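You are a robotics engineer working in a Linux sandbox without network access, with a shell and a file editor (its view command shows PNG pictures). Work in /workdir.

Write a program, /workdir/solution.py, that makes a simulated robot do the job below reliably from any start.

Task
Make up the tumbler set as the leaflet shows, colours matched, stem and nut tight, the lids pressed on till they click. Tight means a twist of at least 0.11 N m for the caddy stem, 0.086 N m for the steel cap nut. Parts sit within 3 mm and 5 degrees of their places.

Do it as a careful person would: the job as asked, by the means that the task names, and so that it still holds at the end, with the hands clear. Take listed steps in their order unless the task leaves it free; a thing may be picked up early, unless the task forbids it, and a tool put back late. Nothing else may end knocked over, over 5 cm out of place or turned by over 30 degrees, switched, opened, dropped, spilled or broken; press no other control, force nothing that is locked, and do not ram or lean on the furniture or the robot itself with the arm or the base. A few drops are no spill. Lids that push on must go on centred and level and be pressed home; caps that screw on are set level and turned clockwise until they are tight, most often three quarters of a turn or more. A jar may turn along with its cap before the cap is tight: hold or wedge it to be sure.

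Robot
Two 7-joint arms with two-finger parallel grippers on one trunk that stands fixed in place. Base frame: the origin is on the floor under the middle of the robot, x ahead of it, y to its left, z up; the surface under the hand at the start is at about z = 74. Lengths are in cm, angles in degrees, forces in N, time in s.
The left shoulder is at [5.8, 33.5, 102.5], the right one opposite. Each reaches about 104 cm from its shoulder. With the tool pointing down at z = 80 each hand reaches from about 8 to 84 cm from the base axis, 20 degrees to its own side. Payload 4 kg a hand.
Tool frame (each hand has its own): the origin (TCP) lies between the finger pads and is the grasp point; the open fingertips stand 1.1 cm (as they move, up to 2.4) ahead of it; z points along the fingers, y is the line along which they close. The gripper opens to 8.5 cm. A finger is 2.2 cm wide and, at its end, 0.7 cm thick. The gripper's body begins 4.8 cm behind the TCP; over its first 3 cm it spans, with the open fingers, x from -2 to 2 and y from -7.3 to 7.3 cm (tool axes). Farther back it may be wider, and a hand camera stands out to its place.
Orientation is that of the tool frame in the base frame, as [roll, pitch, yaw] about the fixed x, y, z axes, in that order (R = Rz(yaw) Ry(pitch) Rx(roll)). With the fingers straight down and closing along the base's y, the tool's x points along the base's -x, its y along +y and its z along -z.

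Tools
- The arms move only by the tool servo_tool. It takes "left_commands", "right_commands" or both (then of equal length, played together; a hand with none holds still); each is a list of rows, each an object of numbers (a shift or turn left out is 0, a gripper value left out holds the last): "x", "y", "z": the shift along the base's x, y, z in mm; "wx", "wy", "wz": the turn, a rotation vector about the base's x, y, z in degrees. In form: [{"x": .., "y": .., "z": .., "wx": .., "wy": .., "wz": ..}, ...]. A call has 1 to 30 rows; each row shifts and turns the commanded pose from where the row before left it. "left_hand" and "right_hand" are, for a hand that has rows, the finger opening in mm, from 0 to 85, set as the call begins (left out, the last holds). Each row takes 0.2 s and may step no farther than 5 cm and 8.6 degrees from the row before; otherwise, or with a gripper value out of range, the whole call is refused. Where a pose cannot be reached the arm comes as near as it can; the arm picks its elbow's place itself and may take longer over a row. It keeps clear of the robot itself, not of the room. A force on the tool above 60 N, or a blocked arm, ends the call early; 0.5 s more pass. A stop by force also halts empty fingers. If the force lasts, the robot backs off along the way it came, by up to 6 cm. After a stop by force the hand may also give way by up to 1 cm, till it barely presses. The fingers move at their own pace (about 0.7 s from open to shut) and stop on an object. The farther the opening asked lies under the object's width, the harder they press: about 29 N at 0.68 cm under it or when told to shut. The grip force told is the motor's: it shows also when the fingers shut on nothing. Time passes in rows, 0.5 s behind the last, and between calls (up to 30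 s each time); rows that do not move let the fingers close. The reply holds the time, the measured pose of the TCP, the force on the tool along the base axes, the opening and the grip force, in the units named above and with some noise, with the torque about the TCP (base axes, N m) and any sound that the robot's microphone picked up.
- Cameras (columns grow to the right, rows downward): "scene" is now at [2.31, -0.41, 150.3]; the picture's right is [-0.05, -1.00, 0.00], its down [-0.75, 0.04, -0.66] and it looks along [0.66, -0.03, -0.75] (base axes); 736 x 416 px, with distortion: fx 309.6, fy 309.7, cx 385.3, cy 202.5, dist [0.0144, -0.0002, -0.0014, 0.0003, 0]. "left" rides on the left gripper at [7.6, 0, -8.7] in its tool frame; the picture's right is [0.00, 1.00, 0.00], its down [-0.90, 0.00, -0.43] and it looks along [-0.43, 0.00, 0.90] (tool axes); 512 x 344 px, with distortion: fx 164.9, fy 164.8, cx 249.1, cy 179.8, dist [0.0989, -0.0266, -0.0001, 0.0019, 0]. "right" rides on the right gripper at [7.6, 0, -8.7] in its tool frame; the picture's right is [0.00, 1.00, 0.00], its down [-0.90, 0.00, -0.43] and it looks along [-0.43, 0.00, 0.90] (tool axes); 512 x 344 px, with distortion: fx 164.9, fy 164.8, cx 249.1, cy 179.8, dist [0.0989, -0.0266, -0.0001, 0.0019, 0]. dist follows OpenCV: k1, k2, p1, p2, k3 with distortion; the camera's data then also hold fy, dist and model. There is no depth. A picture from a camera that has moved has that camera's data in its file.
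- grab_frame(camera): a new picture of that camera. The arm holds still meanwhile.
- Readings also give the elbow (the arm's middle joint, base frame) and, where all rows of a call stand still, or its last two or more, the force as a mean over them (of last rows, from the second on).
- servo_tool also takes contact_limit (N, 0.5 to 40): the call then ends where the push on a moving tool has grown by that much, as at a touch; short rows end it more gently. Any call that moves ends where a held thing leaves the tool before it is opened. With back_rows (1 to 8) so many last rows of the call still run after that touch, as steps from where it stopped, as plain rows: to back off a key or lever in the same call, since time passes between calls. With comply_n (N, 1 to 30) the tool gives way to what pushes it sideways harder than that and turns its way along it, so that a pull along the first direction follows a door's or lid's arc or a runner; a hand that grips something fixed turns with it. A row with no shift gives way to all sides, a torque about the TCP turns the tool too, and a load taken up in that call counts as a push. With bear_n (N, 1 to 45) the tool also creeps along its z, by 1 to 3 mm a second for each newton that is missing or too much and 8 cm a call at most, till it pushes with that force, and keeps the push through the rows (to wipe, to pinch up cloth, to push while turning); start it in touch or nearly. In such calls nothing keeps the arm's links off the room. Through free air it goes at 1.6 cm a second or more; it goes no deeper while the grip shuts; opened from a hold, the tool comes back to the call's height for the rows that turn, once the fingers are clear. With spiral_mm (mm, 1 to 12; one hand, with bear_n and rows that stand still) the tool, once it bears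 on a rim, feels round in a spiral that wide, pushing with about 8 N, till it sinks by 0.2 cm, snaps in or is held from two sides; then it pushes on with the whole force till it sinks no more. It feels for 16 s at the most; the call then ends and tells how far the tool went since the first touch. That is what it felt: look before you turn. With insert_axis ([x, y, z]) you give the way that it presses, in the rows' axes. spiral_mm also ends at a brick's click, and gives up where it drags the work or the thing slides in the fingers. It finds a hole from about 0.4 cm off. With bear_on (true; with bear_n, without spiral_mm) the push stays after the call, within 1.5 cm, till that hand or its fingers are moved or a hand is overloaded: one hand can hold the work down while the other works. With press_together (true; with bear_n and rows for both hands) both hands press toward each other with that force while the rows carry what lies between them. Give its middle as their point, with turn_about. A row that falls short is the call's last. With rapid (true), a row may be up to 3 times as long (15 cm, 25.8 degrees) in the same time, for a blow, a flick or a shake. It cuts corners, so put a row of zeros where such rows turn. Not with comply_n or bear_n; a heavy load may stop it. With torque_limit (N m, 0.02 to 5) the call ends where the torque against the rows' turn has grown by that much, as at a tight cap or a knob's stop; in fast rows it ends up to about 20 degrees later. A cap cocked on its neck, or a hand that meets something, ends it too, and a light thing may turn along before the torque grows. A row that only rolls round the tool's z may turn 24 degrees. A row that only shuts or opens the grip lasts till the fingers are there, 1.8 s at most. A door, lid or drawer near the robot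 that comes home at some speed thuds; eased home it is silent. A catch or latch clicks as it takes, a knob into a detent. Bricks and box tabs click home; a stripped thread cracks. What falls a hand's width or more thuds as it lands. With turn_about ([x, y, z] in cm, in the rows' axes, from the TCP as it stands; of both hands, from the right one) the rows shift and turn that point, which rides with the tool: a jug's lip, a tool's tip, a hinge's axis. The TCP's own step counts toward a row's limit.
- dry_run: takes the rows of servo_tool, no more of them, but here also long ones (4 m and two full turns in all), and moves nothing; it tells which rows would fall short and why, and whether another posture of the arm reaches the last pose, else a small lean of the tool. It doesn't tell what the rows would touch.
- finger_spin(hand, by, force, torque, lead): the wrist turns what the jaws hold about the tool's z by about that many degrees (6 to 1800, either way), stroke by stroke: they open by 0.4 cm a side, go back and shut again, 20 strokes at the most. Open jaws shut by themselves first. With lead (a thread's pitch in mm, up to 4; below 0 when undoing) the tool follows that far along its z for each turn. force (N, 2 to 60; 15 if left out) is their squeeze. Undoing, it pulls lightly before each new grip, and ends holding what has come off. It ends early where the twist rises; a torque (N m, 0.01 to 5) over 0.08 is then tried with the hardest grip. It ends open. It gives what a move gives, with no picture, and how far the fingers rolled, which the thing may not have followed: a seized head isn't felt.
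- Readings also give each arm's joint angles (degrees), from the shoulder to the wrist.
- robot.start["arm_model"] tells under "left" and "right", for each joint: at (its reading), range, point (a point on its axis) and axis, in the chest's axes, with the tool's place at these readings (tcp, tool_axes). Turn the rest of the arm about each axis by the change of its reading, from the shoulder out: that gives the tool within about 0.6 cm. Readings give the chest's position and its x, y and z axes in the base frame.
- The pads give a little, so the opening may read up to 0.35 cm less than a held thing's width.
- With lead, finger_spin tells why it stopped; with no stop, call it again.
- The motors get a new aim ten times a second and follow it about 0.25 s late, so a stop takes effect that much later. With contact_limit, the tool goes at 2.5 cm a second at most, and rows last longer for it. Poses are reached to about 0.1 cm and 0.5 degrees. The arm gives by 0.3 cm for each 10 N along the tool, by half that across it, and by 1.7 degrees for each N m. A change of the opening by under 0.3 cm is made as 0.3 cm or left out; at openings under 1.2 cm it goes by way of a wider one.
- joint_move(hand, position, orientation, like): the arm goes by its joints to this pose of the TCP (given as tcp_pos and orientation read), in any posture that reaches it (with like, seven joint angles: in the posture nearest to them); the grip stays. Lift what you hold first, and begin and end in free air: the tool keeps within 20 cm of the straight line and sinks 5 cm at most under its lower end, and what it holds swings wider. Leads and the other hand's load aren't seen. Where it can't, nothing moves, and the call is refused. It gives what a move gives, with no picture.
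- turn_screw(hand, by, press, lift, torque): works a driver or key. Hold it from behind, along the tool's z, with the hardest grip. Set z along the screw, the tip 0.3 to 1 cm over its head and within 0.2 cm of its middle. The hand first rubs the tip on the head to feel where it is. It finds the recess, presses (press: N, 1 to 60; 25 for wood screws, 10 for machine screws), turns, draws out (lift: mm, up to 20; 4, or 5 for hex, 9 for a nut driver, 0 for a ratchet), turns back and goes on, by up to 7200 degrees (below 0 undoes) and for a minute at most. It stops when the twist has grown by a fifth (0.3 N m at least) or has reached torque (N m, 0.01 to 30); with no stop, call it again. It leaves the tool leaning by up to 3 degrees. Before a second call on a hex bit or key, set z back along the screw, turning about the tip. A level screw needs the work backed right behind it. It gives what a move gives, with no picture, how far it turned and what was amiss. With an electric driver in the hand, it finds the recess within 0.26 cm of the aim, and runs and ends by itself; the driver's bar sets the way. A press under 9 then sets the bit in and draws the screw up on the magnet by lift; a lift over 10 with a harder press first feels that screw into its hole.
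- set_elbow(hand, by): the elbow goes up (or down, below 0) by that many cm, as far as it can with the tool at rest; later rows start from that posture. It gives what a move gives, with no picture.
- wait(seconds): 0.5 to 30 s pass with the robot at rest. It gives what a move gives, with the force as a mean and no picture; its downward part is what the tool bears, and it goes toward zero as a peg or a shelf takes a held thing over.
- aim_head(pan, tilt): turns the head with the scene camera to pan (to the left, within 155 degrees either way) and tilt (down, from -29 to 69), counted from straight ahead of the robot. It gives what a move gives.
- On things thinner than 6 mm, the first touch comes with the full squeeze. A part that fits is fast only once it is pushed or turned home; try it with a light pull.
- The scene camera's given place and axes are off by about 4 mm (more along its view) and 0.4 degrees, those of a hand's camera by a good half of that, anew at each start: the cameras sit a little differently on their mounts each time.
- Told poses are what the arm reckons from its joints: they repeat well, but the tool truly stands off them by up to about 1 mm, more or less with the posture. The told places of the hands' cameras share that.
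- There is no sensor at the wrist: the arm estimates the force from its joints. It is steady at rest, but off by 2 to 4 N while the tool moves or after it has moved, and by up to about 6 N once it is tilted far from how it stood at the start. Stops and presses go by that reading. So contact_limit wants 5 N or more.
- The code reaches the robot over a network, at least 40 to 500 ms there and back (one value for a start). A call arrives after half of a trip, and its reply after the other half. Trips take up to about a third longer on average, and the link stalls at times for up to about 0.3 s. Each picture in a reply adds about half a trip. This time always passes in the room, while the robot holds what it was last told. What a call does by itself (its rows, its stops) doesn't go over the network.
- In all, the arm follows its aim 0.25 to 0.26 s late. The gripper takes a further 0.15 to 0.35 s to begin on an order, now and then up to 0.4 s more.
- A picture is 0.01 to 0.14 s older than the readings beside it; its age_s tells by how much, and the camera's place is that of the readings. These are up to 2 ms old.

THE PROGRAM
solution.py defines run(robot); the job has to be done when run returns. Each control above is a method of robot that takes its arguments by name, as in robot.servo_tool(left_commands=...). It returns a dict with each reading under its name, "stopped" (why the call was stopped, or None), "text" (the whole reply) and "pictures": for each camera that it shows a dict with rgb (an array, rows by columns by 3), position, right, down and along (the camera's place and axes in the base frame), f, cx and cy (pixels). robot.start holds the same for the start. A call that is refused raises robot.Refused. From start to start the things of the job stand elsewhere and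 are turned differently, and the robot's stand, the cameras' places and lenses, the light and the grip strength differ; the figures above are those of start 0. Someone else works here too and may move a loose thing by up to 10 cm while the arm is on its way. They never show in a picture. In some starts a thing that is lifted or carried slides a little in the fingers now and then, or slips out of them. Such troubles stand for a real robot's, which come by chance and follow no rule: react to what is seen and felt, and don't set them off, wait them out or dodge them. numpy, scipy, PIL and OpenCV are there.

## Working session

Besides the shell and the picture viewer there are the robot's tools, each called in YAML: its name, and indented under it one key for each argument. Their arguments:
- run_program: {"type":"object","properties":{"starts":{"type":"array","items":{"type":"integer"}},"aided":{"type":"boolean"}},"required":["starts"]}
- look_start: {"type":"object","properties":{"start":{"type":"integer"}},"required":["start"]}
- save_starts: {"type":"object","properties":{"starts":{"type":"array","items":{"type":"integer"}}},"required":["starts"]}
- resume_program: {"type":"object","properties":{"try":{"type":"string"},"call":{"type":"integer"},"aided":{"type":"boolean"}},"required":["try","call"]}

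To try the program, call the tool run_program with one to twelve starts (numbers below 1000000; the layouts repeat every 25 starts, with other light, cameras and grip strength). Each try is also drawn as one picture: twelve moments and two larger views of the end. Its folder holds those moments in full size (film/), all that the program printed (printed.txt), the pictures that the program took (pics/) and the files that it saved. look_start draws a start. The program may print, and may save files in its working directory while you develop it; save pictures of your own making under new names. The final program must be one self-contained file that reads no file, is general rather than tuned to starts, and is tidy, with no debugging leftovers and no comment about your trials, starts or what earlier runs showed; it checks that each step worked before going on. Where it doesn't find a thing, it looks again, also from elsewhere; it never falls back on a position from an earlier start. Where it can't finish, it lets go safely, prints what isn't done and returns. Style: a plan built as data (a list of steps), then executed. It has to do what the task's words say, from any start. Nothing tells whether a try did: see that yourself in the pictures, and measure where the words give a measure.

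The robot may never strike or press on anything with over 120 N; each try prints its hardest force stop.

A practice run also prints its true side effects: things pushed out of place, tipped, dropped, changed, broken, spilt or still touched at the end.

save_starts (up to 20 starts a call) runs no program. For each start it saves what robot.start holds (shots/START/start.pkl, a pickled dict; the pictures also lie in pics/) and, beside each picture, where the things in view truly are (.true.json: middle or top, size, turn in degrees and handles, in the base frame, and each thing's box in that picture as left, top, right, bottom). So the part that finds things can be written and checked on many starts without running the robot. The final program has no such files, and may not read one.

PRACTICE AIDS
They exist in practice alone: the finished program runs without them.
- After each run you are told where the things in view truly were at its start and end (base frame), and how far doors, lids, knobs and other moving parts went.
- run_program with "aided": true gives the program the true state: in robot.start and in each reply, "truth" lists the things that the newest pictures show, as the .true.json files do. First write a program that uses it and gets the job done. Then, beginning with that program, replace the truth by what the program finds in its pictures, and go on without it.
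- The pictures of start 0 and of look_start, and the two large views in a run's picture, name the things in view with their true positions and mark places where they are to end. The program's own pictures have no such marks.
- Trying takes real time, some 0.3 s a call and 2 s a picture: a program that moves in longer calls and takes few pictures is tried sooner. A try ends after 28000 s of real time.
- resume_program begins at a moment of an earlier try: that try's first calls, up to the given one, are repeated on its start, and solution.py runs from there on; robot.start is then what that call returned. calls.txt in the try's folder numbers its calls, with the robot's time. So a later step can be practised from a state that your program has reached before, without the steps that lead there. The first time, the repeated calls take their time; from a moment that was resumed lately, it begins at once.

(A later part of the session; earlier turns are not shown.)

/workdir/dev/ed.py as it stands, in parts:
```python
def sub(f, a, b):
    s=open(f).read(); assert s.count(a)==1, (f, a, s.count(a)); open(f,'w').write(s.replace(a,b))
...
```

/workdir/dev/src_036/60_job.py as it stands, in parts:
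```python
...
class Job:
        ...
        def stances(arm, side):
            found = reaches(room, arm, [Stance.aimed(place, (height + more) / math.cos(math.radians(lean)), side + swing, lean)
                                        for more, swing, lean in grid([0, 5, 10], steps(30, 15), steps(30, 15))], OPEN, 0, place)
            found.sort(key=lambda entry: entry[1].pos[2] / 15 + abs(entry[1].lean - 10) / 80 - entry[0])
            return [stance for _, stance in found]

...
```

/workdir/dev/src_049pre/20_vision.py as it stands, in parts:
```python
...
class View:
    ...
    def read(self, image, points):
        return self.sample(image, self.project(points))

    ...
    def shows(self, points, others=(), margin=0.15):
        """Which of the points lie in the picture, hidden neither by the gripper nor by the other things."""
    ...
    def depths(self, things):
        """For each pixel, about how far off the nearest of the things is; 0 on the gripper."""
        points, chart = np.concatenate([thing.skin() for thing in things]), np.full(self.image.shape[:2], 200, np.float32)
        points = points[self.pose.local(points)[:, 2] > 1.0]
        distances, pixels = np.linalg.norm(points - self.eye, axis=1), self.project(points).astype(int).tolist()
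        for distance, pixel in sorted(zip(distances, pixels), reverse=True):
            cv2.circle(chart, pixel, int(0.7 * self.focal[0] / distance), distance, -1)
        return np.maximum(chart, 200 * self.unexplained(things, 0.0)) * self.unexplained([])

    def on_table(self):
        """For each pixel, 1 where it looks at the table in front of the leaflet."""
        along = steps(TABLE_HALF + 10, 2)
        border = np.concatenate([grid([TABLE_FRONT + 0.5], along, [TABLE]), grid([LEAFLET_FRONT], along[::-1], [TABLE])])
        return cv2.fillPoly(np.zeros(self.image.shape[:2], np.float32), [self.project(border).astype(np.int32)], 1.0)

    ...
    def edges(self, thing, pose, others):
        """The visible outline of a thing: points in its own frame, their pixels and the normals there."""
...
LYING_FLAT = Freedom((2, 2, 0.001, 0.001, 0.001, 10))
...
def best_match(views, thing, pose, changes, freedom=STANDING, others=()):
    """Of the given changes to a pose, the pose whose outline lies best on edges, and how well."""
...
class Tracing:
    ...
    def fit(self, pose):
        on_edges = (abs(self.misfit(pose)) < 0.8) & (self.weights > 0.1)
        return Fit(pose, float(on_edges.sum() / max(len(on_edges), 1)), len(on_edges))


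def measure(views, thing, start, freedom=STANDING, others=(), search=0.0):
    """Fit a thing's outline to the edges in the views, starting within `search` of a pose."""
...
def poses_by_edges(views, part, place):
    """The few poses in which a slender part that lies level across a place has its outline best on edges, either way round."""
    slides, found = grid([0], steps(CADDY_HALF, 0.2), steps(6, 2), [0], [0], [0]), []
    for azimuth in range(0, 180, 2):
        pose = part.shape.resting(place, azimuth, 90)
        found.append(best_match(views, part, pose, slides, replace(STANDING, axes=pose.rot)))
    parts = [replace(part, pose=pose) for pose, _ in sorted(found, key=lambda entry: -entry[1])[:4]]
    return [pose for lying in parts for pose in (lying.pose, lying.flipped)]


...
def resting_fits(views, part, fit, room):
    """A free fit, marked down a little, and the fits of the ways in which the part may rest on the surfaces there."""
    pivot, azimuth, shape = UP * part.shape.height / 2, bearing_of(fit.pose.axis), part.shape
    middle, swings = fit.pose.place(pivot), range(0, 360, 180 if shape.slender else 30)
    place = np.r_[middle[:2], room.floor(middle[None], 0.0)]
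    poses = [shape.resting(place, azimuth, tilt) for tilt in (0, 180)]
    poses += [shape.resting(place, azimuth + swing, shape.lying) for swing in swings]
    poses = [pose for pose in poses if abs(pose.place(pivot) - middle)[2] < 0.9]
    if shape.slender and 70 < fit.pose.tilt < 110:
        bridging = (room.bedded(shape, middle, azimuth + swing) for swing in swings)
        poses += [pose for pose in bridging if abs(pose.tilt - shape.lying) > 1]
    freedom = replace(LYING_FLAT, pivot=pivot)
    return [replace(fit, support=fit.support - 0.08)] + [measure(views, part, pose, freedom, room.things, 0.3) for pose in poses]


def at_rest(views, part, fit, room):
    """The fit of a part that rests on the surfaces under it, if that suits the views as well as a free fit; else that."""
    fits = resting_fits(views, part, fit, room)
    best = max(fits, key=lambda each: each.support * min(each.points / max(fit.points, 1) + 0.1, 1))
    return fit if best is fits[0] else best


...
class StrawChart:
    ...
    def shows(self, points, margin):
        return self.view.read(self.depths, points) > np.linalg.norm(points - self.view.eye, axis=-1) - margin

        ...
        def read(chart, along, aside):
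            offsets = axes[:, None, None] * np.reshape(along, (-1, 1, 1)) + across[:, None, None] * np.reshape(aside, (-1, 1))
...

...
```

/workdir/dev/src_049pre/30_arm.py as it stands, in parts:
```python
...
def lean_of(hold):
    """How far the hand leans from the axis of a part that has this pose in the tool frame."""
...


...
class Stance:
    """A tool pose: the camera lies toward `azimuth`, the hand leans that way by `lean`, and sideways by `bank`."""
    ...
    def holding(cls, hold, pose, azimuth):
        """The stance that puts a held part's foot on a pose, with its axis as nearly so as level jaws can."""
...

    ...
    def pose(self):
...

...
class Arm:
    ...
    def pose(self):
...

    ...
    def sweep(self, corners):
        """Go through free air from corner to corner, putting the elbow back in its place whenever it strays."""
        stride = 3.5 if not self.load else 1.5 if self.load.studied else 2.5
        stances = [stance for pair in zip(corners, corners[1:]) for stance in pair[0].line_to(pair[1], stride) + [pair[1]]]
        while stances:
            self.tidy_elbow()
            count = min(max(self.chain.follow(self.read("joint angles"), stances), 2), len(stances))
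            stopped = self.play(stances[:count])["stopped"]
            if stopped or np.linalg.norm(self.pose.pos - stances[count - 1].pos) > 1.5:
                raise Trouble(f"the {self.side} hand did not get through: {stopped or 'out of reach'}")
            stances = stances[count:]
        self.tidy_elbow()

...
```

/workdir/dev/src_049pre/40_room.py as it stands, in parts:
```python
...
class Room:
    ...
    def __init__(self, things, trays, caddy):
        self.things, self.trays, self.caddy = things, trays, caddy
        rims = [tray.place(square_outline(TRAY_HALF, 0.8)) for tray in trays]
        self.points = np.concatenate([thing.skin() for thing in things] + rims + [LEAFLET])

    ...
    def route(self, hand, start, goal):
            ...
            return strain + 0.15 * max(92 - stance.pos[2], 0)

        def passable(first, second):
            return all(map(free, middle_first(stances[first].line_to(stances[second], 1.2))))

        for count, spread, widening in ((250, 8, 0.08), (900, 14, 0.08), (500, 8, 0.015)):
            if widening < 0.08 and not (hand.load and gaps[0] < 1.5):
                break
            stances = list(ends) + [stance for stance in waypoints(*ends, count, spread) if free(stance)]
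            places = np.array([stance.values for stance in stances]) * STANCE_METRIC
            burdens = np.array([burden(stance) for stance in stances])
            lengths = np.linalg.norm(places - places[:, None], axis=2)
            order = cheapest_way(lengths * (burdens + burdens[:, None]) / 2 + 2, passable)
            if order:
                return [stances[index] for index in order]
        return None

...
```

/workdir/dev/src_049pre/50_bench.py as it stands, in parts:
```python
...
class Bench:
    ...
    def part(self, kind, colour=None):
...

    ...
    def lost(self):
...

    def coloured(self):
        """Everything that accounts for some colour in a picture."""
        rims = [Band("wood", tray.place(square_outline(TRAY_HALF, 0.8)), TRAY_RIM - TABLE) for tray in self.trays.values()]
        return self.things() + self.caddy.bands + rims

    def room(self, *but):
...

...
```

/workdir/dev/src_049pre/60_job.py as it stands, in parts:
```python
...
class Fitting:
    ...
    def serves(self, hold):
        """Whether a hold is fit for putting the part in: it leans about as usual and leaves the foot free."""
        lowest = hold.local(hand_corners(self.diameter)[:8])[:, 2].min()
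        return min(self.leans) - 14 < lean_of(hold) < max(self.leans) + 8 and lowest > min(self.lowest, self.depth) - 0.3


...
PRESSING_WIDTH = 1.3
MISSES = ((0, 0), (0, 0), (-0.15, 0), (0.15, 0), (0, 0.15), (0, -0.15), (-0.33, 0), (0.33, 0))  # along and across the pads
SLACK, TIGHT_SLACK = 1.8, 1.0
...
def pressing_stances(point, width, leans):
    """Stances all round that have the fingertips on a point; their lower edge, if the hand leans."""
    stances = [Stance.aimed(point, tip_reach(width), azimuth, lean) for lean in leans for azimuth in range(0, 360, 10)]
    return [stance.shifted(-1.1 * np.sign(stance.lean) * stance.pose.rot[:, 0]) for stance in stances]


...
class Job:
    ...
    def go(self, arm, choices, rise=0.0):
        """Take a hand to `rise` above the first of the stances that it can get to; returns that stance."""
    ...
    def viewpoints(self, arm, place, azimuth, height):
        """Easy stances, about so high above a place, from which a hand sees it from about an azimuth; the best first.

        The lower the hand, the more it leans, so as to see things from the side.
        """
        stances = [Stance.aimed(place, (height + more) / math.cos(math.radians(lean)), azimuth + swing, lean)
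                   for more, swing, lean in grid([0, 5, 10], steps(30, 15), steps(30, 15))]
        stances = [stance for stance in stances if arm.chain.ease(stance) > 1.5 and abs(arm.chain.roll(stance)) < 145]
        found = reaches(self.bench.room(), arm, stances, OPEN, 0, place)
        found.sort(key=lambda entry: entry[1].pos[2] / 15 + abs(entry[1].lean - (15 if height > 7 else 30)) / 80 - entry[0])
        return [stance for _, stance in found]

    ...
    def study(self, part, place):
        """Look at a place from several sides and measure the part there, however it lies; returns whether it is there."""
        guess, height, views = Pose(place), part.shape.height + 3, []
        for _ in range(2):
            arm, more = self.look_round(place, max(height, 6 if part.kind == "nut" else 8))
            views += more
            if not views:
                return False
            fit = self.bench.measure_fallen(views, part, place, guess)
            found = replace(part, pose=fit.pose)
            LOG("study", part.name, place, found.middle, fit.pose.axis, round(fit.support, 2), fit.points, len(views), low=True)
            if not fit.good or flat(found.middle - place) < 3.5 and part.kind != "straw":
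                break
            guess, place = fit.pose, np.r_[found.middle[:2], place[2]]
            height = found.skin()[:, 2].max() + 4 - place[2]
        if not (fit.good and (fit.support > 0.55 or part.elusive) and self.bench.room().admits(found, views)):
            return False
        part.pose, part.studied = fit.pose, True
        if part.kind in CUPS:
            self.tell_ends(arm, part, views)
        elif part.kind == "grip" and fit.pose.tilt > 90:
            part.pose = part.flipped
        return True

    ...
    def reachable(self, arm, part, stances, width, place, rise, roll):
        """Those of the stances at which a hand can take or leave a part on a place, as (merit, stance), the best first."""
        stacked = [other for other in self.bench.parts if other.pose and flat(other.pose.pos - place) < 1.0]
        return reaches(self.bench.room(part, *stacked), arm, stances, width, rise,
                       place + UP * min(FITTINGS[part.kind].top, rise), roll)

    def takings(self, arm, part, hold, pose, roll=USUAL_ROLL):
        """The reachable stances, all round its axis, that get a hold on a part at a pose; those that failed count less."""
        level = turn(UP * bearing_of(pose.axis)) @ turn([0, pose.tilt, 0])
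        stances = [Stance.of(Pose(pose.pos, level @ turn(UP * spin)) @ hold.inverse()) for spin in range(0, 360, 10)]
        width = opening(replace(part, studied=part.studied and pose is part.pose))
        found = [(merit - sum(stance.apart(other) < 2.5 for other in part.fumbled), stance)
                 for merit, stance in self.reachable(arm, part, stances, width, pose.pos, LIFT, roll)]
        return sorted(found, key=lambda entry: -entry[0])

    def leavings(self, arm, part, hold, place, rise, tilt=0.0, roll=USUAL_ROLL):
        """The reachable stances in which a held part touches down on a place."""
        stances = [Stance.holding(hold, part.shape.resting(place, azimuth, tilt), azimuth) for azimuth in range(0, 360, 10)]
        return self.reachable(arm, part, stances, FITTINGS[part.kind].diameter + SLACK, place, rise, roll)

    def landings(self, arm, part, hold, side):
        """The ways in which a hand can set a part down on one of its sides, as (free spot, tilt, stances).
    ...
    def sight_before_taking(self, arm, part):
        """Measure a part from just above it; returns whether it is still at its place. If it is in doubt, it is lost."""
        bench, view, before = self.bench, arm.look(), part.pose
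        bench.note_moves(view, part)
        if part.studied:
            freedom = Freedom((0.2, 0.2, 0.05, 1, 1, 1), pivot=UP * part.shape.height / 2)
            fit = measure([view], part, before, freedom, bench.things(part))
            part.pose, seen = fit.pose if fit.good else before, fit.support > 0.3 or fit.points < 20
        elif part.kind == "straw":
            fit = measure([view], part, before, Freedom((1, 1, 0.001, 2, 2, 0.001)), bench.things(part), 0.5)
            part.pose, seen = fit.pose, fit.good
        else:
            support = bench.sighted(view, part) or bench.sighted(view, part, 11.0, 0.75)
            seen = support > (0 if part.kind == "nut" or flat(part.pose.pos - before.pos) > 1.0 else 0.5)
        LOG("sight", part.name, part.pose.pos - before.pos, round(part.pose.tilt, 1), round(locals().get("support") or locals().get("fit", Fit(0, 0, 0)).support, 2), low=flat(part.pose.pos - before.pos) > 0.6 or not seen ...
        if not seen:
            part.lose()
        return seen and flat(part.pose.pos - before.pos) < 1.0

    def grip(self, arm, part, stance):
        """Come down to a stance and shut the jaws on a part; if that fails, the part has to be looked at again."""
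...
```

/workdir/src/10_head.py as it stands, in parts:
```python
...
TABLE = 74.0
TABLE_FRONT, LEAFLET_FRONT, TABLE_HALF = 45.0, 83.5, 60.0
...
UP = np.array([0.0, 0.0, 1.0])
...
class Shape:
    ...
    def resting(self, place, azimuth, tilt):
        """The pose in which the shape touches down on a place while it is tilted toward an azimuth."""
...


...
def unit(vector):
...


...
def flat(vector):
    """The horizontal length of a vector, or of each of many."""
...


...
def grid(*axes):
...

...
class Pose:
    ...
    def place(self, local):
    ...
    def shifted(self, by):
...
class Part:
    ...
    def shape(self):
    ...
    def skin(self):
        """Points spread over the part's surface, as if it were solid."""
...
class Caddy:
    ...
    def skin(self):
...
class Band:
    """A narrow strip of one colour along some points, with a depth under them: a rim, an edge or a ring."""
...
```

```bash
cd /workdir; cat src/10_head.py src/70_plan.py
```

```text
"""Make up the tumbler set: stem, grip, nut, boots, tumblers, lids and straws, in the leaflet's order.

Lengths are in cm, angles in degrees, forces in N; places are in the base frame unless said otherwise.
"""
import math
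from copy import copy
from dataclasses import dataclass, field, replace
from functools import cache
from itertools import islice, permutations, product

import cv2
import numpy as np
from scipy.ndimage import binary_erosion, binary_fill_holes, gaussian_filter1d, maximum_filter
from scipy.sparse.csgraph import dijkstra
from scipy.spatial import KDTree
from scipy.spatial.transform import Rotation

# ----------------------------------------------------------------------------------------------
# What the kit and the robot measure
# ----------------------------------------------------------------------------------------------

TABLE = 74.0
TABLE_FRONT, LEAFLET_FRONT, TABLE_HALF = 45.0, 83.5, 60.0
TRAY_FLOOR = TABLE + 0.6
TRAY_RIM = TABLE + 1.25
TRAY_HALF = np.array([15.2, 14.2])
CADDY_TOP = TABLE + 2.2
CADDY_HALF = 8.5
WELLS = 4.4 * np.array([[1, 1, 0], [1, -1, 0], [-1, -1, 0], [-1, 1, 0]])
WELL_RADIUS, WELL_DEPTH, RING_RADIUS = 2.55, 1.0, 3.17
STUD_HEIGHT = 1.1
STRAW_TIP = 12.9  # how far the middle of a straw's white tip is from its foot
COLOURS = ("purple", "green", "orange", "teal")
UP = np.array([0.0, 0.0, 1.0])


@dataclass(frozen=True)
class Shape:
    """A round part: its sections (radius, bottom, top) and the circles (radius, height) that show as edges.

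    `bore` is the inner radius of a cup that is shallow enough for its floor to show; `lying` is its tilt on its side.
    """
    sections: tuple
    circles: tuple = ()
    bore: float = 0.0
    lying: float = 90.0

    @property
    def radius(self):
        return max(section[0] for section in self.sections)

    @property
    def height(self):
        return self.sections[-1][2]

    @property
    def slender(self):
        return self.height > 8 * self.radius

    def resting(self, place, azimuth, tilt):
        """The pose in which the shape touches down on a place while it is tilted toward an azimuth."""
        rot = turn(UP * azimuth) @ turn([0, tilt, 0])
        axis = rot[:, 2]
        lowest = min(z * axis[2] - radius * flat(axis) for radius, *ends in self.sections for z in ends)
        return Pose(place - lowest * UP - axis * [1, 1, 0] * self.height / 2, rot)


SHAPES = {
    "stem": Shape(((0.88, 0, 15.0), (0.25, 15.0, 17.9)), ((0.88, 0), (0.88, 15.0), (0.22, 17.9))),
    "grip": Shape(((2.2, 0, 1.8),), ((0.33, 0), (2.2, 0.06), (2.19, 1.78), (0.33, 1.78))),
    "nut": Shape(((0.93, 0, 1.25), (0.8, 1.25, 1.65), (0.35, 1.65, 1.88)), ((0.3, 0), (0.95, 0), (0.81, 1.65))),
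    "boot": Shape(((2.5, 0, 2.6),), ((2.5, 0.26), (2.48, 2.57), (2.13, 2.57), (2.12, 0.4)), bore=2.13),
    "tumbler": Shape(((2.1, 0, 9.5),), ((2.1, 0.3), (1.79, 9.47))),
    "lid": Shape(((1.75, 0, 0.7), (2.2, 0.7, 1.7)),
                 ((0.42, 0), (1.72, 0.03), (2.2, 0.83), (2.17, 1.68), (0.42, 1.68))),
    "straw": Shape(((0.4, 0, 11.6), (0.6, 11.6, 14.2)), ((0.4, 0), (0.6, 11.6), (0.6, 14.2), (0.3, 14.2)), lying=89.0),
    "holder": Shape(((1.1, 0, 3.4),), ((1.1, 0), (1.1, 3.4))),
    "pin": Shape(((0.35, 0, 1.1),)),
}
CUPS = ("boot", "tumbler")
SNUG = ("boot", "tumbler", "lid")  # once fitted, these have so little play that they tell where the caddy is

# Hue, saturation and brightness (as a multiple of the table's) after white balance.
TINTS = {
    "purple": ((255, 305), (0.22, 2), (0.2, 9)),
    "green": ((78, 135), (0.22, 2), (0.2, 9)),
    "teal": ((158, 198), (0.24, 2), (0.2, 9)),
    "orange": ((12, 35), (0.56, 2), (0.3, 9)),
    "brown": ((8, 29), (0.28, 0.7), (0.25, 1.45)),
    "wood": ((29, 52), (0.26, 0.8), (0.5, 9)),
}


class Trouble(Exception):
    """A step did not work out; it may be tried again."""


def turn(vector):
    """The rotation matrix of a rotation vector in degrees."""
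    return Rotation.from_rotvec(vector, degrees=True).as_matrix()


def unit(vector):
    return vector / np.maximum(np.linalg.norm(vector, axis=-1, keepdims=True), 1e-9)


def angle_between(first, second):
    return math.degrees(math.acos(min(max(unit(first) @ unit(second), -1), 1)))


def bearing_of(vector):
    return math.degrees(math.atan2(vector[1], vector[0]))


def wrap(angle):
    return (angle + 180.0) % 360.0 - 180.0


def flat(vector):
    """The horizontal length of a vector, or of each of many."""
    return np.linalg.norm(np.asarray(vector)[..., :2], axis=-1)


def ring(count):
    """Horizontal unit vectors spread evenly round a circle."""
    angles = (np.arange(count) + 0.5) * 2 * math.pi / count
    return np.stack([np.cos(angles), np.sin(angles), np.zeros(count)], axis=1)


def grid(*axes):
    return np.stack(np.meshgrid(*axes, indexing="ij"), axis=-1).reshape(-1, len(axes))


def steps(half, step):
    """Evenly spaced values from about -half to half, zero among them."""
    count = int(round(half / step))
    return np.arange(-count, count + 1) * step


def tip_reach(width):
    """How far the fingertips stand ahead of the TCP at an opening."""
    return 1.1 + 0.94 * (math.sqrt(5.715 ** 2 - (width / 2 - 0.5) ** 2) - 4.31)


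def hand_boxes(width):
    """The gripper at an opening, as boxes (lower corner, upper corner) in the tool frame."""
    half, tip = width / 2, tip_reach(width)
    finger = [((-1.1, half, tip - 1.5), (1.1, half + 0.8, tip)),
              ((-1.1, half, tip - 3.8), (1.1, half + 1.2, tip - 1.5)),
              ((-1.8, half - 0.2, tip - 5.2), (1.8, half + 3.2, tip - 3.8)),
              ((-2.0, max(half - 1.6, 0), -7.8), (2.0, min(half + 4.4, 7.3), tip - 5.2))]
    mirrored = [((lo[0], -hi[1], lo[2]), (hi[0], -lo[1], hi[2])) for lo, hi in finger]
    body = [((-2.0, -3.6, -7.8), (2.0, 3.6, -4.8)),
            ((-2.0, -7.3, -10.3), (2.0, 7.3, -6.8)),
            ((-5.9, -2.3, -12.2), (-3.0, 2.3, -8.3)),
            ((-3.8, -2.2, -22.0), (3.8, 2.2, -10.2)),
            ((-2.2, -3.8, -22.0), (2.2, 3.8, -10.2)),
            ((-4.8, -6.0, -36.0), (4.8, 6.0, -21.0)),
            ((3.0, -4.7, -17.5), (8.5, 4.7, -13.5)),
            ((5.7, -2.3, -11.8), (10.4, 2.3, -7.8))]
    return np.array(finger + mirrored + body, float)


def hand_corners(width):
    return hand_boxes(width)[:, grid([0, 1], [0, 1], [0, 1]), [0, 1, 2]].reshape(-1, 3)


@dataclass
class Pose:
    pos: np.ndarray
    rot: np.ndarray = field(default_factory=lambda: np.eye(3))

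    @property
    def axis(self):
        return self.rot[:, 2]

    @property
    def tilt(self):
        return angle_between(self.axis, UP)

    @property
    def yaw(self):
        return bearing_of(self.rot[:, 0])

    def tilt_toward(self, azimuth):
        return math.degrees(math.atan2(self.axis @ turn(UP * azimuth)[:, 0], self.axis[2]))

    def place(self, local):
        return np.asarray(local, float) @ self.rot.T + self.pos

    def local(self, points):
        return (np.asarray(points, float) - self.pos) @ self.rot

    def inverse(self):
        return Pose(-self.pos @ self.rot, self.rot.T)

    def shifted(self, by):
        return Pose(self.pos + by, self.rot)

    def __matmul__(self, other):
        return Pose(self.place(other.pos), self.rot @ other.rot)


@dataclass(eq=False)
class Part:
    """A round part; its pose has the origin in the middle of its foot and z along its axis.

    In a grip, `squash` is the share of its width that is left along its y. It is taken to stand upright unless it has
    been `studied` from several sides, and is `elusive` once a search for it has failed. The jaws missed it at the
    `misread` poses, and did not get it from the `fumbled` stances. It has been `turned` on a thread by so many degrees.
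    """
    kind: str
    colour: str
    pose: Pose = None
    last_seen: np.ndarray = None
    squash: float = 1.0
    studied: bool = False
    elusive: bool = False
    misread: tuple = ()
    fumbled: tuple = ()
    turned: float = 0.0
    clicked: bool = False

    @property
    def shape(self):
        return SHAPES[self.kind]

    @property
    def name(self):
        return f"{self.colour} {self.kind}" if self.colour in COLOURS else self.kind

    @property
    def middle(self):
        return self.pose.place(UP * self.shape.height / 2)

    @property
    def flipped(self):
        """Its pose, end for end."""
        return self.pose @ Pose(UP * self.shape.height, turn([180, 0, 0]))

    def lose(self):
        self.last_seen, self.pose, self.squash, self.studied = self.middle, None, 1.0, False

    def outline(self, eye):
        """Points on the edges that may show from the eye, and their tangents, in the part's frame."""
        points, tangents = [], []
        for radius, height in self.shape.circles:
            spokes = ring(max(12, int(radius * 24)))
            points.append(spokes * radius + UP * height)
            tangents.append(np.cross(UP, spokes))
        bearing = math.atan2(eye[1], eye[0])
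        for radius, bottom, top in self.shape.sections:
            if flat(eye) > 1.2 * radius and top - bottom > 0.5:
                heights = np.arange(bottom + 0.2, top - 0.1, 0.3)[:, None]
                for side in (-1, 1):
                    angle = bearing + side * math.acos(radius / flat(eye))
                    points.append(radius * np.array([math.cos(angle), math.sin(angle), 0]) + UP * heights)
                    tangents.append(UP + 0 * heights)
        points, tangents = np.concatenate(points), np.concatenate(tangents)
        shown = ~self.blocks(points, eye, -0.07)
        return points[shown] * [1, self.squash, 1], tangents[shown] * [1, self.squash, 1]

    def hulls(self, margin):
        """Sets of points whose convex hulls make up the part."""
        return [self.pose.place(np.concatenate([ring(16) * (radius + margin) + UP * z for z in (bottom, top)]))
                for radius, bottom, top in self.shape.sections]

    def skin(self):
        """Points spread over the part's surface, as if it were solid."""
        points = [ring(max(3, int(radius * 8))) * radius + UP * z for radius, bottom, top in self.shape.sections
                  for z in np.linspace(bottom, top, int((top - bottom) / 0.9) + 2)]
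        for radius, *ends in self.shape.sections:
            points += [np.vstack([ring(int(radius) * 4) * radius * 0.55, 0 * UP]) + UP * z for z in ends]
        return self.pose.place(np.concatenate(points))

    def blocks(self, points, eye, margin):
        """Which of the points (in the part's frame) the part hides from the eye."""
        rays = eye - points
        rise = np.where(abs(rays[:, 2]) < 1e-6, 1e-6, rays[:, 2])
        nearest = -np.sum(points[:, :2] * rays[:, :2], axis=1) / np.maximum(flat(rays) ** 2, 1e-9)
        hidden = np.zeros(len(points), bool)
        for radius, bottom, top in self.shape.sections:
            ends = (np.array([[bottom - margin], [top + margin]]) - points[:, 2]) / rise
            first, last = np.maximum(ends.min(axis=0), 0), np.minimum(ends.max(axis=0), 1)
            closest = points + np.minimum(np.maximum(nearest, first), last)[:, None] * rays
            hidden |= (first < last) & (flat(closest) < radius + margin)
        if self.shape.bore and eye[2] > self.shape.height:
            mouth = points + rays * ((self.shape.height - points[:, 2]) / rise)[:, None]
            hidden &= (flat(points) > self.shape.bore) | (flat(mouth) > self.shape.bore - 0.1) | (points[:, 2] < 0.3)
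        return hidden


@dataclass(eq=False)
class Caddy:
    """The wooden base and the parts that are fitted to it; its pose has the origin in the middle of its top."""
    pose: Pose
    colours: tuple = ()
    parts: list = field(default_factory=list)
    missed: bool = False
    colour = "wood"

    @property
    def bands(self):
        rings = [Band(colour, self.pose.place(well + 2.85 * ring(24)), 0.0) for colour, well in zip(self.colours, WELLS)]
        return rings + [Band("wood", self.pose.place(square_outline([CADDY_HALF] * 2, 0.5)), CADDY_TOP - TABLE)]

    def move_to(self, pose):
        change = pose @ self.pose.inverse()
        for part in self.parts:
            part.pose = change @ part.pose
        self.pose = pose

    def outline(self, eye):
        spokes = ring(48)
        points = [well + RING_RADIUS * spokes for well in WELLS]
        tangents = [np.cross(UP, spokes)] * len(WELLS)
        seats = [(part, self.pose.inverse() @ part.pose) for part in self.parts]
        for part, seat in seats:
            if part.kind in SNUG:
                own_points, own_tangents = part.outline(seat.local(eye))
                points.append(seat.place(own_points))
                tangents.append(own_tangents @ seat.rot.T)
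        points, tangents = np.concatenate(points), np.concatenate(tangents)
        hidden = self.blocks(points, eye, -0.07)
        for part, seat in seats:
            hidden |= part.blocks(seat.local(points), seat.local(eye), -0.07 if part.kind in SNUG else 0.15)
        return points[~hidden], tangents[~hidden]

    def hulls(self, margin):
        sides = np.linspace(-1, 1, 5) * (CADDY_HALF + margin)
        return [self.pose.place(grid(sides, sides, [TABLE - CADDY_TOP, 0]))]

    def skin(self):
        return self.pose.place([UP * STUD_HEIGHT])

    @staticmethod
    def blocks(points, eye, margin):
        """Which of the points (in the caddy's frame) lie under its top as seen from the eye."""
        crossing = points + (eye - points) * (-points[:, 2] / (eye[2] - points[:, 2]))[:, None]
        return (points[:, 2] < margin) & (abs(crossing[:, :2]).max(axis=1) < CADDY_HALF + margin)


@dataclass
class Band:
    """A narrow strip of one colour along some points, with a depth under them: a rim, an edge or a ring."""
    colour: str
    points: np.ndarray
    depth: float

    def hulls(self, margin):
        sides = [-0.3 - margin, 0.3 + margin]
        return self.points[:, None] + grid(sides, sides, [-self.depth, 0])


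def square_outline(half, step):
    """Points along the sides of a rectangle with these half lengths."""
    along_x, along_y = np.arange(-half[0], half[0], step), np.arange(-half[1], half[1], step)
    return np.concatenate([grid(along_x, [-half[1], half[1]], [0]), grid([-half[0], half[0]], along_y, [0])])




# ----------------------------------------------------------------------------------------------
# The plan
# ----------------------------------------------------------------------------------------------

@dataclass(frozen=True)
class Step:
    aim: str
    action: object
    arguments: tuple = ()


WELL_NAMES = ("far left", "far right", "near right", "near left")
TRIES = 6


def make_plan():
    plan = [Step("find the kit and draw the caddy near", Job.get_bearings),
            Step("set the stem on its stud", Job.fit, ("stem",)),
            Step("screw the stem tight", Job.screw_down, ("stem",)),
            Step("slide the grip on", Job.fit, ("grip",)),
            Step("set the cap nut on", Job.fit, ("nut",)),
            Step("screw the cap nut tight", Job.screw_down, ("nut",))]
    for kind in ("boot", "tumbler", "lid", "straw"):
        for well, name in enumerate(WELL_NAMES):
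            plan.append(Step(f"put the {name} {kind} in", Job.fit, (kind, well)))
            if kind == "lid":
                plan.append(Step(f"press the {name} lid till it clicks", Job.press_lid, (well,)))
    return plan + [Step("take the hands away", Job.withdraw)]


def carry_out(job, step):
    """Try a step until it works; returns whether it did."""
    for attempt in range(TRIES):
        try:
            if attempt:
                job.recover()
            step.action(job, *step.arguments)
            return True
        except Trouble as trouble:
            print(f"{step.aim}: {trouble}")
    return False


def run(robot):
    job, plan = Job(robot), make_plan()
    for index, step in enumerate(plan):
        if not carry_out(job, step):
            job.bench.caddy.missed = False
            carry_out(job, plan[-1])
            print("Not done:", "; ".join(left.aim for left in plan[index:]))
            return
    print("The tumbler set is made up.")
```

```bash
cd /workdir; cat > /tmp/wrap.py <<'E'
exec(open('/workdir/dev/ed.py').read())
def brk(f, line_part, before, indent):
    s=open(f).read().split('\n')
    idx=[i for i,l in enumerate(s) if line_part in l and len(l)>120]
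    assert len(idx)==1,(line_part,idx)
    l=s[idx[0]]; k=l.rindex(before)
    if isinstance(indent,str): indent=l.index(indent)+len(indent)
    s[idx[0]]=l[:k].rstrip()+'\n'+' '*indent+l[k:]
    open(f,'w').write('\n'.join(s))
sub(H,"    `misread` poses, and did not get it from the `fumbled` stances. It has been `turned` on a thread by so many degrees.","    `misread` poses, and did not get it from the `fumbled` stances. `turned` counts the degrees it was screwed down.")
brk(H,"rings = [Band(colour","for colour","rings = [")
sub(V,"        points, chart = np.concatenate([thing.skin() for thing in things]), np.full(self.image.shape[:2], 200, np.float32)","        points = np.concatenate([thing.skin() for thing in things])\n        chart = np.full(self.image.shape[:2], 200, np.float32)")
brk(V,"border = np.concatenate([grid([TABLE_FRONT","grid([LEAFLET_FRONT]","np.concatenate([")
sub(V,"The few poses in which a slender part that lies level across a place has its outline best on edges, either way round.","The few poses, either way round, in which a slender part that lies level across a place best meets edges.")
sub(V,"    return [replace(fit, support=fit.support - 0.08)] + [measure(views, part, pose, freedom, room.things, 0.3) for pose in poses]","    resting = [measure(views, part, pose, freedom, room.things, 0.3) for pose in poses]\n    return [replace(fit, support=fit.support - 0.08)] + resting")
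sub(V,"The fit of a part that rests on the surfaces under it, if that suits the views as well as a free fit; else that.","The fit of a part resting on the surfaces under it, or the free fit if that suits the views clearly better.")
E
python /tmp/wrap.py; sed -n 548,562p src/20_vision.py; awk 'length>120 {print FILENAME":"FNR": "$0}' src/20_vision.py | grep -v " LOG("; sed -n 578,586p src/20_vision.py; sed -n 620,652p src/20_vision.py; sed -n 60,68p src/30_arm.py; sed -n 180,184p src/30_arm.py; sed -n 1,10p src/40_room.py; sed -n 28,36p src/40_room.py; sed -n 70,74p src/40_room.py; sed -n 135,142p src/50_bench.py; sed -n 8,14p src/60_job.py; sed -n 392,398p src/60_job.py;  sed -n 720,724p src/60_job.py; sed -n 858,863p src/60_job.py
```

```text
    place = np.r_[middle[:2], room.floor(middle[None], 0.0)]
    poses = [shape.resting(place, azimuth, tilt) for tilt in (0, 180)]
    poses += [shape.resting(place, azimuth + swing, shape.lying) for swing in swings]
    poses = [pose for pose in poses if abs(pose.place(pivot) - middle)[2] < 0.9]
    if shape.slender and 70 < fit.pose.tilt < 110:
        bridging = (room.bedded(shape, middle, azimuth + swing) for swing in swings)
        poses += [pose for pose in bridging if abs(pose.tilt - shape.lying) > 1]
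    freedom = replace(LYING_FLAT, pivot=pivot)
    resting = [measure(views, part, pose, freedom, room.things, 0.3) for pose in poses]
    return [replace(fit, support=fit.support - 0.08)] + resting


def at_rest(views, part, fit, room):
    """The fit of a part resting on the surfaces under it, or the free fit if that suits the views clearly better."""
    fits = resting_fits(views, part, fit, room)
src/20_vision.py:582:     return np.mean([view.read(view.highlights(), points).max(axis=1) * view.shows(middles + UP, others) for view in views],
src/20_vision.py:609:         doubts = sum(flat(wrong.pos - pose.pos) < 1 and angle_between(wrong.axis, pose.axis) < 25 for wrong in nut.misread)
src/20_vision.py:626:         white = np.clip((bright / table - 1.05 + 0.45 * coloured) / 0.2, 0, 1) * np.clip((0.2 - vivid) / 0.06, 0, 1) * free
src/20_vision.py:627:         rays = (cv2.line(np.zeros((15, 15), np.uint8), (7, 7), end, 1) for end in np.rint(7 + 7 * ring(8)[:, :2]).astype(int).tolist())
src/20_vision.py:629:         mouth = np.clip((1 - bright / (rim + 0.01)) / 0.2 - 0.6, 0, 1) * np.clip((rim / table - 0.65) / 0.2, 0, 1) * free
src/20_vision.py:646:         """For each place of the tip and way of the axis, how well the tip and the tube show, and their shares in sight."""
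src/20_vision.py:648:             offsets = axes[:, None, None] * np.reshape(along, (-1, 1, 1)) + across[:, None, None] * np.reshape(aside, (-1, 1))
src/20_vision.py:769:     weights = np.maximum(np.sum(areas @ part.pose.rot.T * unit(view.eye - points), axis=1), 0) * view.shows(points, others)

def shines(views, middles, others):
    """For each place of the nut's middle, the share of the views in which something shines white on it."""
    points = middles[:, None] + np.concatenate([0.68 * ring(8) - 0.4 * UP, 0.68 * ring(8), 0.38 * ring(8) + 0.6 * UP])
    return np.mean([view.read(view.highlights(), points).max(axis=1) * view.shows(middles + UP, others) for view in views],
                   axis=0)


def measure_nut(views, nut, places, others):
        _, vivid, bright = view.hsv.transpose(2, 0, 1)
        table = view.read(view.hsv, grid(np.arange(46.0, 82), np.arange(-55.0, 50), [TABLE]))
        table = np.percentile(np.append(table[(table[:, 1] < 0.2) & (table[:, 2] > 0.4), 2], 1.0), 80)
        free = view.unexplained([thing for thing in things if thing.colour == "steel"])
        plain = view.unexplained([thing for thing in things if thing.colour != "steel"], 0.0)
        coloured, shade = 1 - cv2.dilate(plain, np.ones((5, 5))), np.log(bright + 0.1)
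        white = np.clip((bright / table - 1.05 + 0.45 * coloured) / 0.2, 0, 1) * np.clip((0.2 - vivid) / 0.06, 0, 1) * free
        rays = (cv2.line(np.zeros((15, 15), np.uint8), (7, 7), end, 1) for end in np.rint(7 + 7 * ring(8)[:, :2]).astype(int).tolist())
        rim = np.min([cv2.dilate(bright * (1 - vivid), ray) for ray in rays], axis=0)
        mouth = np.clip((1 - bright / (rim + 0.01)) / 0.2 - 0.6, 0, 1) * np.clip((rim / table - 0.65) / 0.2, 0, 1) * free
        self.view, self.depths, self.mouth = view, view.depths(things), cv2.GaussianBlur(mouth, (0, 0), 1.2)
        self.white = (white * np.maximum(view.on_table(), coloured)).astype(np.float32)
        self.shades = np.dstack([np.clip((0.36 - vivid) / 0.12, 0, 1) * free, shade, coloured]).astype(np.float32)

    def shows(self, points, margin):
        return self.view.read(self.depths, points) > np.linalg.norm(points - self.view.eye, axis=-1) - margin

    def spots(self, tips):
        """How much each place shows as a white spot, or as the tip of a standing straw; and whether it is in sight."""
        blobs = cv2.morphologyEx(self.white, cv2.MORPH_OPEN, np.ones((3, 3)))
        spots = cv2.GaussianBlur(blobs, (0, 0), 2.0) - 0.7 * cv2.GaussianBlur(blobs, (0, 0), 9.0)
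        mouths = self.view.read(cv2.dilate(self.mouth, np.ones((5, 5))), tips + 1.3 * UP) * (tips[:, 2] > TABLE + 11)
        shown = self.shows(tips, 0.6)
        return np.maximum(self.view.read(spots, tips) * shown, mouths), shown

    def evidence(self, tips, axes):
        """For each place of the tip and way of the axis, how well the tip and the tube show, and their shares in sight."""
        def read(chart, along, aside):
            offsets = axes[:, None, None] * np.reshape(along, (-1, 1, 1)) + across[:, None, None] * np.reshape(aside, (-1, 1))
            return self.view.read(chart, tips[:, None, None] + offsets)

        sight, stations = unit(self.view.eye - tips), -np.arange(1.9, STRAW_TIP, 0.9)
        across = unit(np.cross(axes, sight))
        return replace(self, pos=self.pos + by)

    def raised(self, by):
        """Moved upward, square to the line on which the jaws close."""
        azimuth, bank = math.radians(self.azimuth), math.radians(self.bank)
        return self.shifted(by * (UP * math.cos(bank) + np.array([math.sin(azimuth), -math.cos(azimuth), 0]) * math.sin(bank)))

    def line_to(self, other, stride):
        """Stances along the straight way to another, no more than `stride` and 8 degrees apart."""
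    @property
    def pose(self):
        return Pose(self.read("tcp_pos"), Rotation.from_euler("xyz", self.read("orientation"), degrees=True).as_matrix())

    @property


# ----------------------------------------------------------------------------------------------
# Keeping clear of things
# ----------------------------------------------------------------------------------------------

LEAFLET = grid([LEAFLET_FRONT], np.arange(-24.0, 22, 2), np.arange(2.0, 36, 2)) @ [[1, 0, 0], [0, 1, 0], [0.3, 0, 1]] + UP * TABLE
WIDE_BERTH = 1.8
STANCE_METRIC = np.array([1, 1, 1, 0.12, 0.25, 0.25])


    def bedded(self, shape, middle, azimuth):
        """The pose in which a slender shape lies across the surfaces and rims at a place, pointing toward an azimuth."""
        half, way, slopes = shape.height / 2, turn(UP * azimuth)[:, 0], steps(0.3, 0.004)
        radii, along = np.array([(radius, z - half) for radius, *ends in shape.sections for z in np.linspace(*ends, 40)]).T
        places = middle + way * along[:, None]
        heights = self.floor(places, 0.0)
        for tray in self.trays:
            heights[abs(np.min(TRAY_HALF - abs(tray.local(places)[:, :2]), axis=1)) < 0.3] = TRAY_RIM
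        What runs along the foot of the leaflet is its border.
        """
        stations = (feet[:, None] + axes[:, None] * np.linspace(0.2, part.shape.height - 0.2, 17)[:, None]).reshape(-1, 3)
        free = (stations[:, 2] > self.floor(stations, -0.5) - 0.1) & (stations[:, 0] < LEAFLET_FRONT)
        nearest = KDTree(self.points).query(stations, distance_upper_bound=1.1)[0]
            near = steps(shift, step)
            changes = grid(near, near, [0], [0], [0], steps(swing, 2))
            fit = measure([view], caddy, best_match([view], caddy, caddy.pose, changes, others=others)[0], LYING_FLAT, others)
            LOG("caddy", len(caddy.parts), fit.pose.pos - caddy.pose.pos, round(fit.pose.yaw, 1), round(fit.support, 2), fit.points, low=fit.support < 0.7)
            caddy.missed = not (fit.support > np.interp(len(caddy.parts), [3, 4, 10], [0.75, 0.6, 0.5]) and fit.points > 40)
            if not caddy.missed:
                caddy.move_to(fit.pose)
                break
class Fitting:
    """How a kind of part is held and where it goes.

    The jaws take it by `diameter`, or by up to `give` less, between the heights `lowest` and `top`, with one of the `leans`.
    When fitted, its foot is `seat` above the caddy's top, having gone `depth` into or over the part of the kind
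    `base`. Until it is screwed or pressed home, it stands `proud` of its seat.
    """
    def find(self, part, seat=None):
        """Look for a part that has no pose: on its seat if it was last seen over that, then wherever its colour shows.

        The nut may have stayed anywhere on the grip. It shows badly on its thread, but is felt there when it is gripped.
        """
        bench, tried = self.bench, []
        if seat is not None and part.last_seen is not None and part.last_seen[2] > seat[2]:
        part = arm.load
        landings = (landing for side in resting_sides(part) for fussy in (True, False)
                    for landing in islice(self.landings(arm, part, arm.hold, side), 40) if not fussy or suitable(*landing))
        spot, tilt, stances = next((landing for landing in landings if self.way(arm, landing[2], HOVER)), [None] * 3)
        if spot is None:
        room = self.bench.room(lid, self.fitted("tumbler", well))
        found = reaches(room, arm, stances, PRESSING_WIDTH, 2.0, top, arm.read("joint angles")[6])
        arm.jaws(PRESSING_WIDTH)
        stance = self.go(arm, [entry[1] for entry in sorted(found, key=lambda entry: 0.04 * entry[1].lean - entry[0])], 2.0)
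        self.check_caddy(arm)
        stance = stance.shifted(lid.pose.place(UP * lid.shape.height) - top)
```

```bash
cd /workdir; cat > /tmp/wrap2.py <<'E'
exec(open('/workdir/dev/ed.py').read())
def brk(f, line_part, before, indent):
    s=open(f).read().split('\n')
    idx=[i for i,l in enumerate(s) if line_part in l and len(l)>120]
    assert len(idx)==1,(line_part,idx)
    l=s[idx[0]]; k=l.rindex(before)
    if isinstance(indent,str): indent=l.index(indent)+len(indent)
    s[idx[0]]=l[:k].rstrip()+'\n'+' '*indent+l[k:]
    open(f,'w').write('\n'.join(s))
sub(V,"view.shows(middles + UP, others) for view in views],\n                   axis=0)","view.shows(middles + UP, others)\n                    for view in views], axis=0)")
brk(V,"doubts = sum(flat(wrong.pos","for wrong","sum(")
sub(V,"        white = np.clip((bright / table - 1.05 + 0.45 * coloured) / 0.2, 0, 1) * np.clip((0.2 - vivid) / 0.06, 0, 1) * free","        light = np.clip((bright / table - 1.05 + 0.45 * coloured) / 0.2, 0, 1)\n        white = light * np.clip((0.2 - vivid) / 0.06, 0, 1) * free")
brk(V,"rays = (cv2.line(","for end","rays = (")
sub(V,"        mouth = np.clip((1 - bright / (rim + 0.01)) / 0.2 - 0.6, 0, 1) * np.clip((rim / table - 0.65) / 0.2, 0, 1) * free","        dark = np.clip((1 - bright / (rim + 0.01)) / 0.2 - 0.6, 0, 1)\n        mouth = dark * np.clip((rim / table - 0.65) / 0.2, 0, 1) * free")
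sub(V,"For each place of the tip and way of the axis, how well the tip and the tube show, and their shares in sight.","For each place of the tip and way of the axis: how well tip and tube show, and their shares in sight.")
brk(V,"offsets = axes[:, None, None] * np.reshape(along","+ across","offsets = ")
sub(V,"offsets = axes[:, None, None] * np.reshape(along, (-1, 1, 1))\n                      + across[:, None, None] * np.reshape(aside, (-1, 1))","offsets = (axes[:, None, None] * np.reshape(along, (-1, 1, 1))\n                       + across[:, None, None] * np.reshape(aside, (-1, 1)))")
sub(V,"    weights = np.maximum(np.sum(areas @ part.pose.rot.T * unit(view.eye - points), axis=1), 0) * view.shows(points, others)","    facing = np.sum(areas @ part.pose.rot.T * unit(view.eye - points), axis=1)\n    weights = np.maximum(facing, 0) * view.shows(points, others)")
sub(A,"        return self.shifted(by * (UP * math.cos(bank) + np.array([math.sin(azimuth), -math.cos(azimuth), 0]) * math.sin(bank)))","        aside = np.array([math.sin(azimuth), -math.cos(azimuth), 0])\n        return self.shifted(by * (UP * math.cos(bank) + aside * math.sin(bank)))")
sub(A,"""        return Pose(self.read("tcp_pos"), Rotation.from_euler("xyz", self.read("orientation"), degrees=True).as_matrix())""","""        rotation = Rotation.from_euler("xyz", self.read("orientation"), degrees=True)\n        return Pose(self.read("tcp_pos"), rotation.as_matrix())""")
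brk(A,"stances = [stance for pair in zip(corners","for stance","stances = [")
sub(R,"LEAFLET = grid([LEAFLET_FRONT], np.arange(-24.0, 22, 2), np.arange(2.0, 36, 2)) @ [[1, 0, 0], [0, 1, 0], [0.3, 0, 1]] + UP * TABLE","LEAFLET = (grid([LEAFLET_FRONT], np.arange(-24.0, 22, 2), np.arange(2.0, 36, 2)) @ [[1, 0, 0], [0, 1, 0], [0.3, 0, 1]]\n           + UP * TABLE)")
sub(R,"The pose in which a slender shape lies across the surfaces and rims at a place, pointing toward an azimuth.","The pose in which a slender shape lies across the surfaces and rims at a place, toward an azimuth.")
brk(R,"radii, along = np.array([(radius","for z","np.array([")
sub(R,"        stations = (feet[:, None] + axes[:, None] * np.linspace(0.2, part.shape.height - 0.2, 17)[:, None]).reshape(-1, 3)","        along = np.linspace(0.2, part.shape.height - 0.2, 17)[:, None]\n        stations = (feet[:, None] + axes[:, None] * along).reshape(-1, 3)")
brk(B,'rims = [Band("wood", tray.place',"for tray","rims = [")
sub(B,"            fit = measure([view], caddy, best_match([view], caddy, caddy.pose, changes, others=others)[0], LYING_FLAT, others)","            rough = best_match([view], caddy, caddy.pose, changes, others=others)[0]\n            fit = measure([view], caddy, rough, LYING_FLAT, others)")
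sub(B,"            caddy.missed = not (fit.support > np.interp(len(caddy.parts), [3, 4, 10], [0.75, 0.6, 0.5]) and fit.points > 40)","            needed = np.interp(len(caddy.parts), [3, 4, 10], [0.75, 0.6, 0.5])\n            caddy.missed = not (fit.support > needed and fit.points > 40)")
sub(J,"""between the heights `lowest` and `top`, with one of the `leans`.
    When fitted, its foot is `seat` above the caddy's top, having gone `depth` into or over the part of the kind
    `base`. Until""","""between the heights `lowest` and `top`, with one of the
    `leans`. When fitted, its foot is `seat` above the caddy's top, having gone `depth` into or over the part of the
    kind `base`. Until""")
sub(J,"        return min(self.leans) - 14 < lean_of(hold) < max(self.leans) + 8 and lowest > min(self.lowest, self.depth) - 0.3","        return (min(self.leans) - 14 < lean_of(hold) < max(self.leans) + 8\n                and lowest > min(self.lowest, self.depth) - 0.3)")
sub(J,"MISSES = ((0, 0), (0, 0), (-0.15, 0), (0.15, 0), (0, 0.15), (0, -0.15), (-0.33, 0), (0.33, 0))  # along and across the pads","# Where else to aim after a miss, along and across the pads.\nMISSES = ((0, 0), (0, 0), (-0.15, 0), (0.15, 0), (0, 0.15), (0, -0.15), (-0.33, 0), (0.33, 0))")
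sub(J,"        found.sort(key=lambda entry: entry[1].pos[2] / 15 + abs(entry[1].lean - (15 if height > 7 else 30)) / 80 - entry[0])","        slant = 15 if height > 7 else 30\n        found.sort(key=lambda entry: entry[1].pos[2] / 15 + abs(entry[1].lean - slant) / 80 - entry[0])")
sub(J,"Look at a place from several sides and measure the part there, however it lies; returns whether it is there.","Measure the part at a place from several sides, however it lies; returns whether it is there.")
sub(J,"The nut may have stayed anywhere on the grip. It shows badly on its thread, but is felt there when it is gripped.","The nut may have stayed anywhere on the grip. It shows badly on its thread, but is felt there when gripped.")
sub(J,"Those of the stances at which a hand can take or leave a part on a place, as (merit, stance), the best first.","The stances at which a hand can take or leave a part on a place, as (merit, stance), the best first.")
sub(J,"The reachable stances, all round its axis, that get a hold on a part at a pose; those that failed count less.","The reachable stances round its axis that get a hold on a part at a pose; those that failed count less.")
brk(J,"stances = [Stance.holding(hold, part.shape.resting(place","for azimuth","stances = [")
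sub(J,"Measure a part from just above it; returns whether it is still at its place. If it is in doubt, it is lost.","Measure a part from just above; returns whether it is still at its place. If in doubt, it is lost.")
brk(J,"for landing in islice(self.landings(arm, part, arm.hold, side), 40)","if not fussy",20)
sub(J,"        stance = self.go(arm, [entry[1] for entry in sorted(found, key=lambda entry: 0.04 * entry[1].lean - entry[0])], 2.0)","        found = sorted(found, key=lambda entry: 0.04 * entry[1].lean - entry[0])\n        stance = self.go(arm, [entry[1] for entry in found], 2.0)")
E
python /tmp/wrap2.py;  awk 'length>120 {print FILENAME":"FNR": "$0}' src/*.py | grep -v " LOG("; grep -n "landing_tilts(part, hold, side))\] for holds" -B3 src/60_job.py; grep -n "slant\b" src/60_job.py; grep -n "\brough\b\|\bneeded\b" src/50_bench.py; grep -n "\balong\b" src/40_room.py
```

```text
src/60_job.py:519:                        if any(clears(part, hold, tilt) for tilt in landing_tilts(part, hold, side))] for holds in groups]
516-        usual, odd = [[(-lean / 80, fitting.hold(lean))] for lean in (0, 10, 20, 30)], list(fitting.odd_holds(part))
517-        for groups, side in [(groups, side) for side in resting_sides(part) for groups in (usual, odd)]:
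518-            groups = [[(worth, hold) for worth, hold in holds
519:                       if any(clears(part, hold, tilt) for tilt in landing_tilts(part, hold, side))] for holds in groups]
337:        slant = 15 if height > 7 else 30
338:        found.sort(key=lambda entry: entry[1].pos[2] / 15 + abs(entry[1].lean - slant) / 80 - entry[0])
113:    def sighted(self, view, part, within=1.2, needed=0.55):
116:        if not score > needed:
138:            rough = best_match([view], caddy, caddy.pose, changes, others=others)[0]
139:            fit = measure([view], caddy, rough, LYING_FLAT, others)
141:            needed = np.interp(len(caddy.parts), [3, 4, 10], [0.75, 0.6, 0.5])
142:            caddy.missed = not (fit.support > needed and fit.points > 40)
33:        radii, along = np.array([(radius, z - half) for radius, *ends in shape.sections
35:        places = middle + way * along[:, None]
39:        rises = np.max(heights + radii - slopes[:, None] * along, axis=1)
72:        What runs along the foot of the leaflet is its border.
74:        along = np.linspace(0.2, part.shape.height - 0.2, 17)[:, None]
75:        stations = (feet[:, None] + axes[:, None] * along).reshape(-1, 3)
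```

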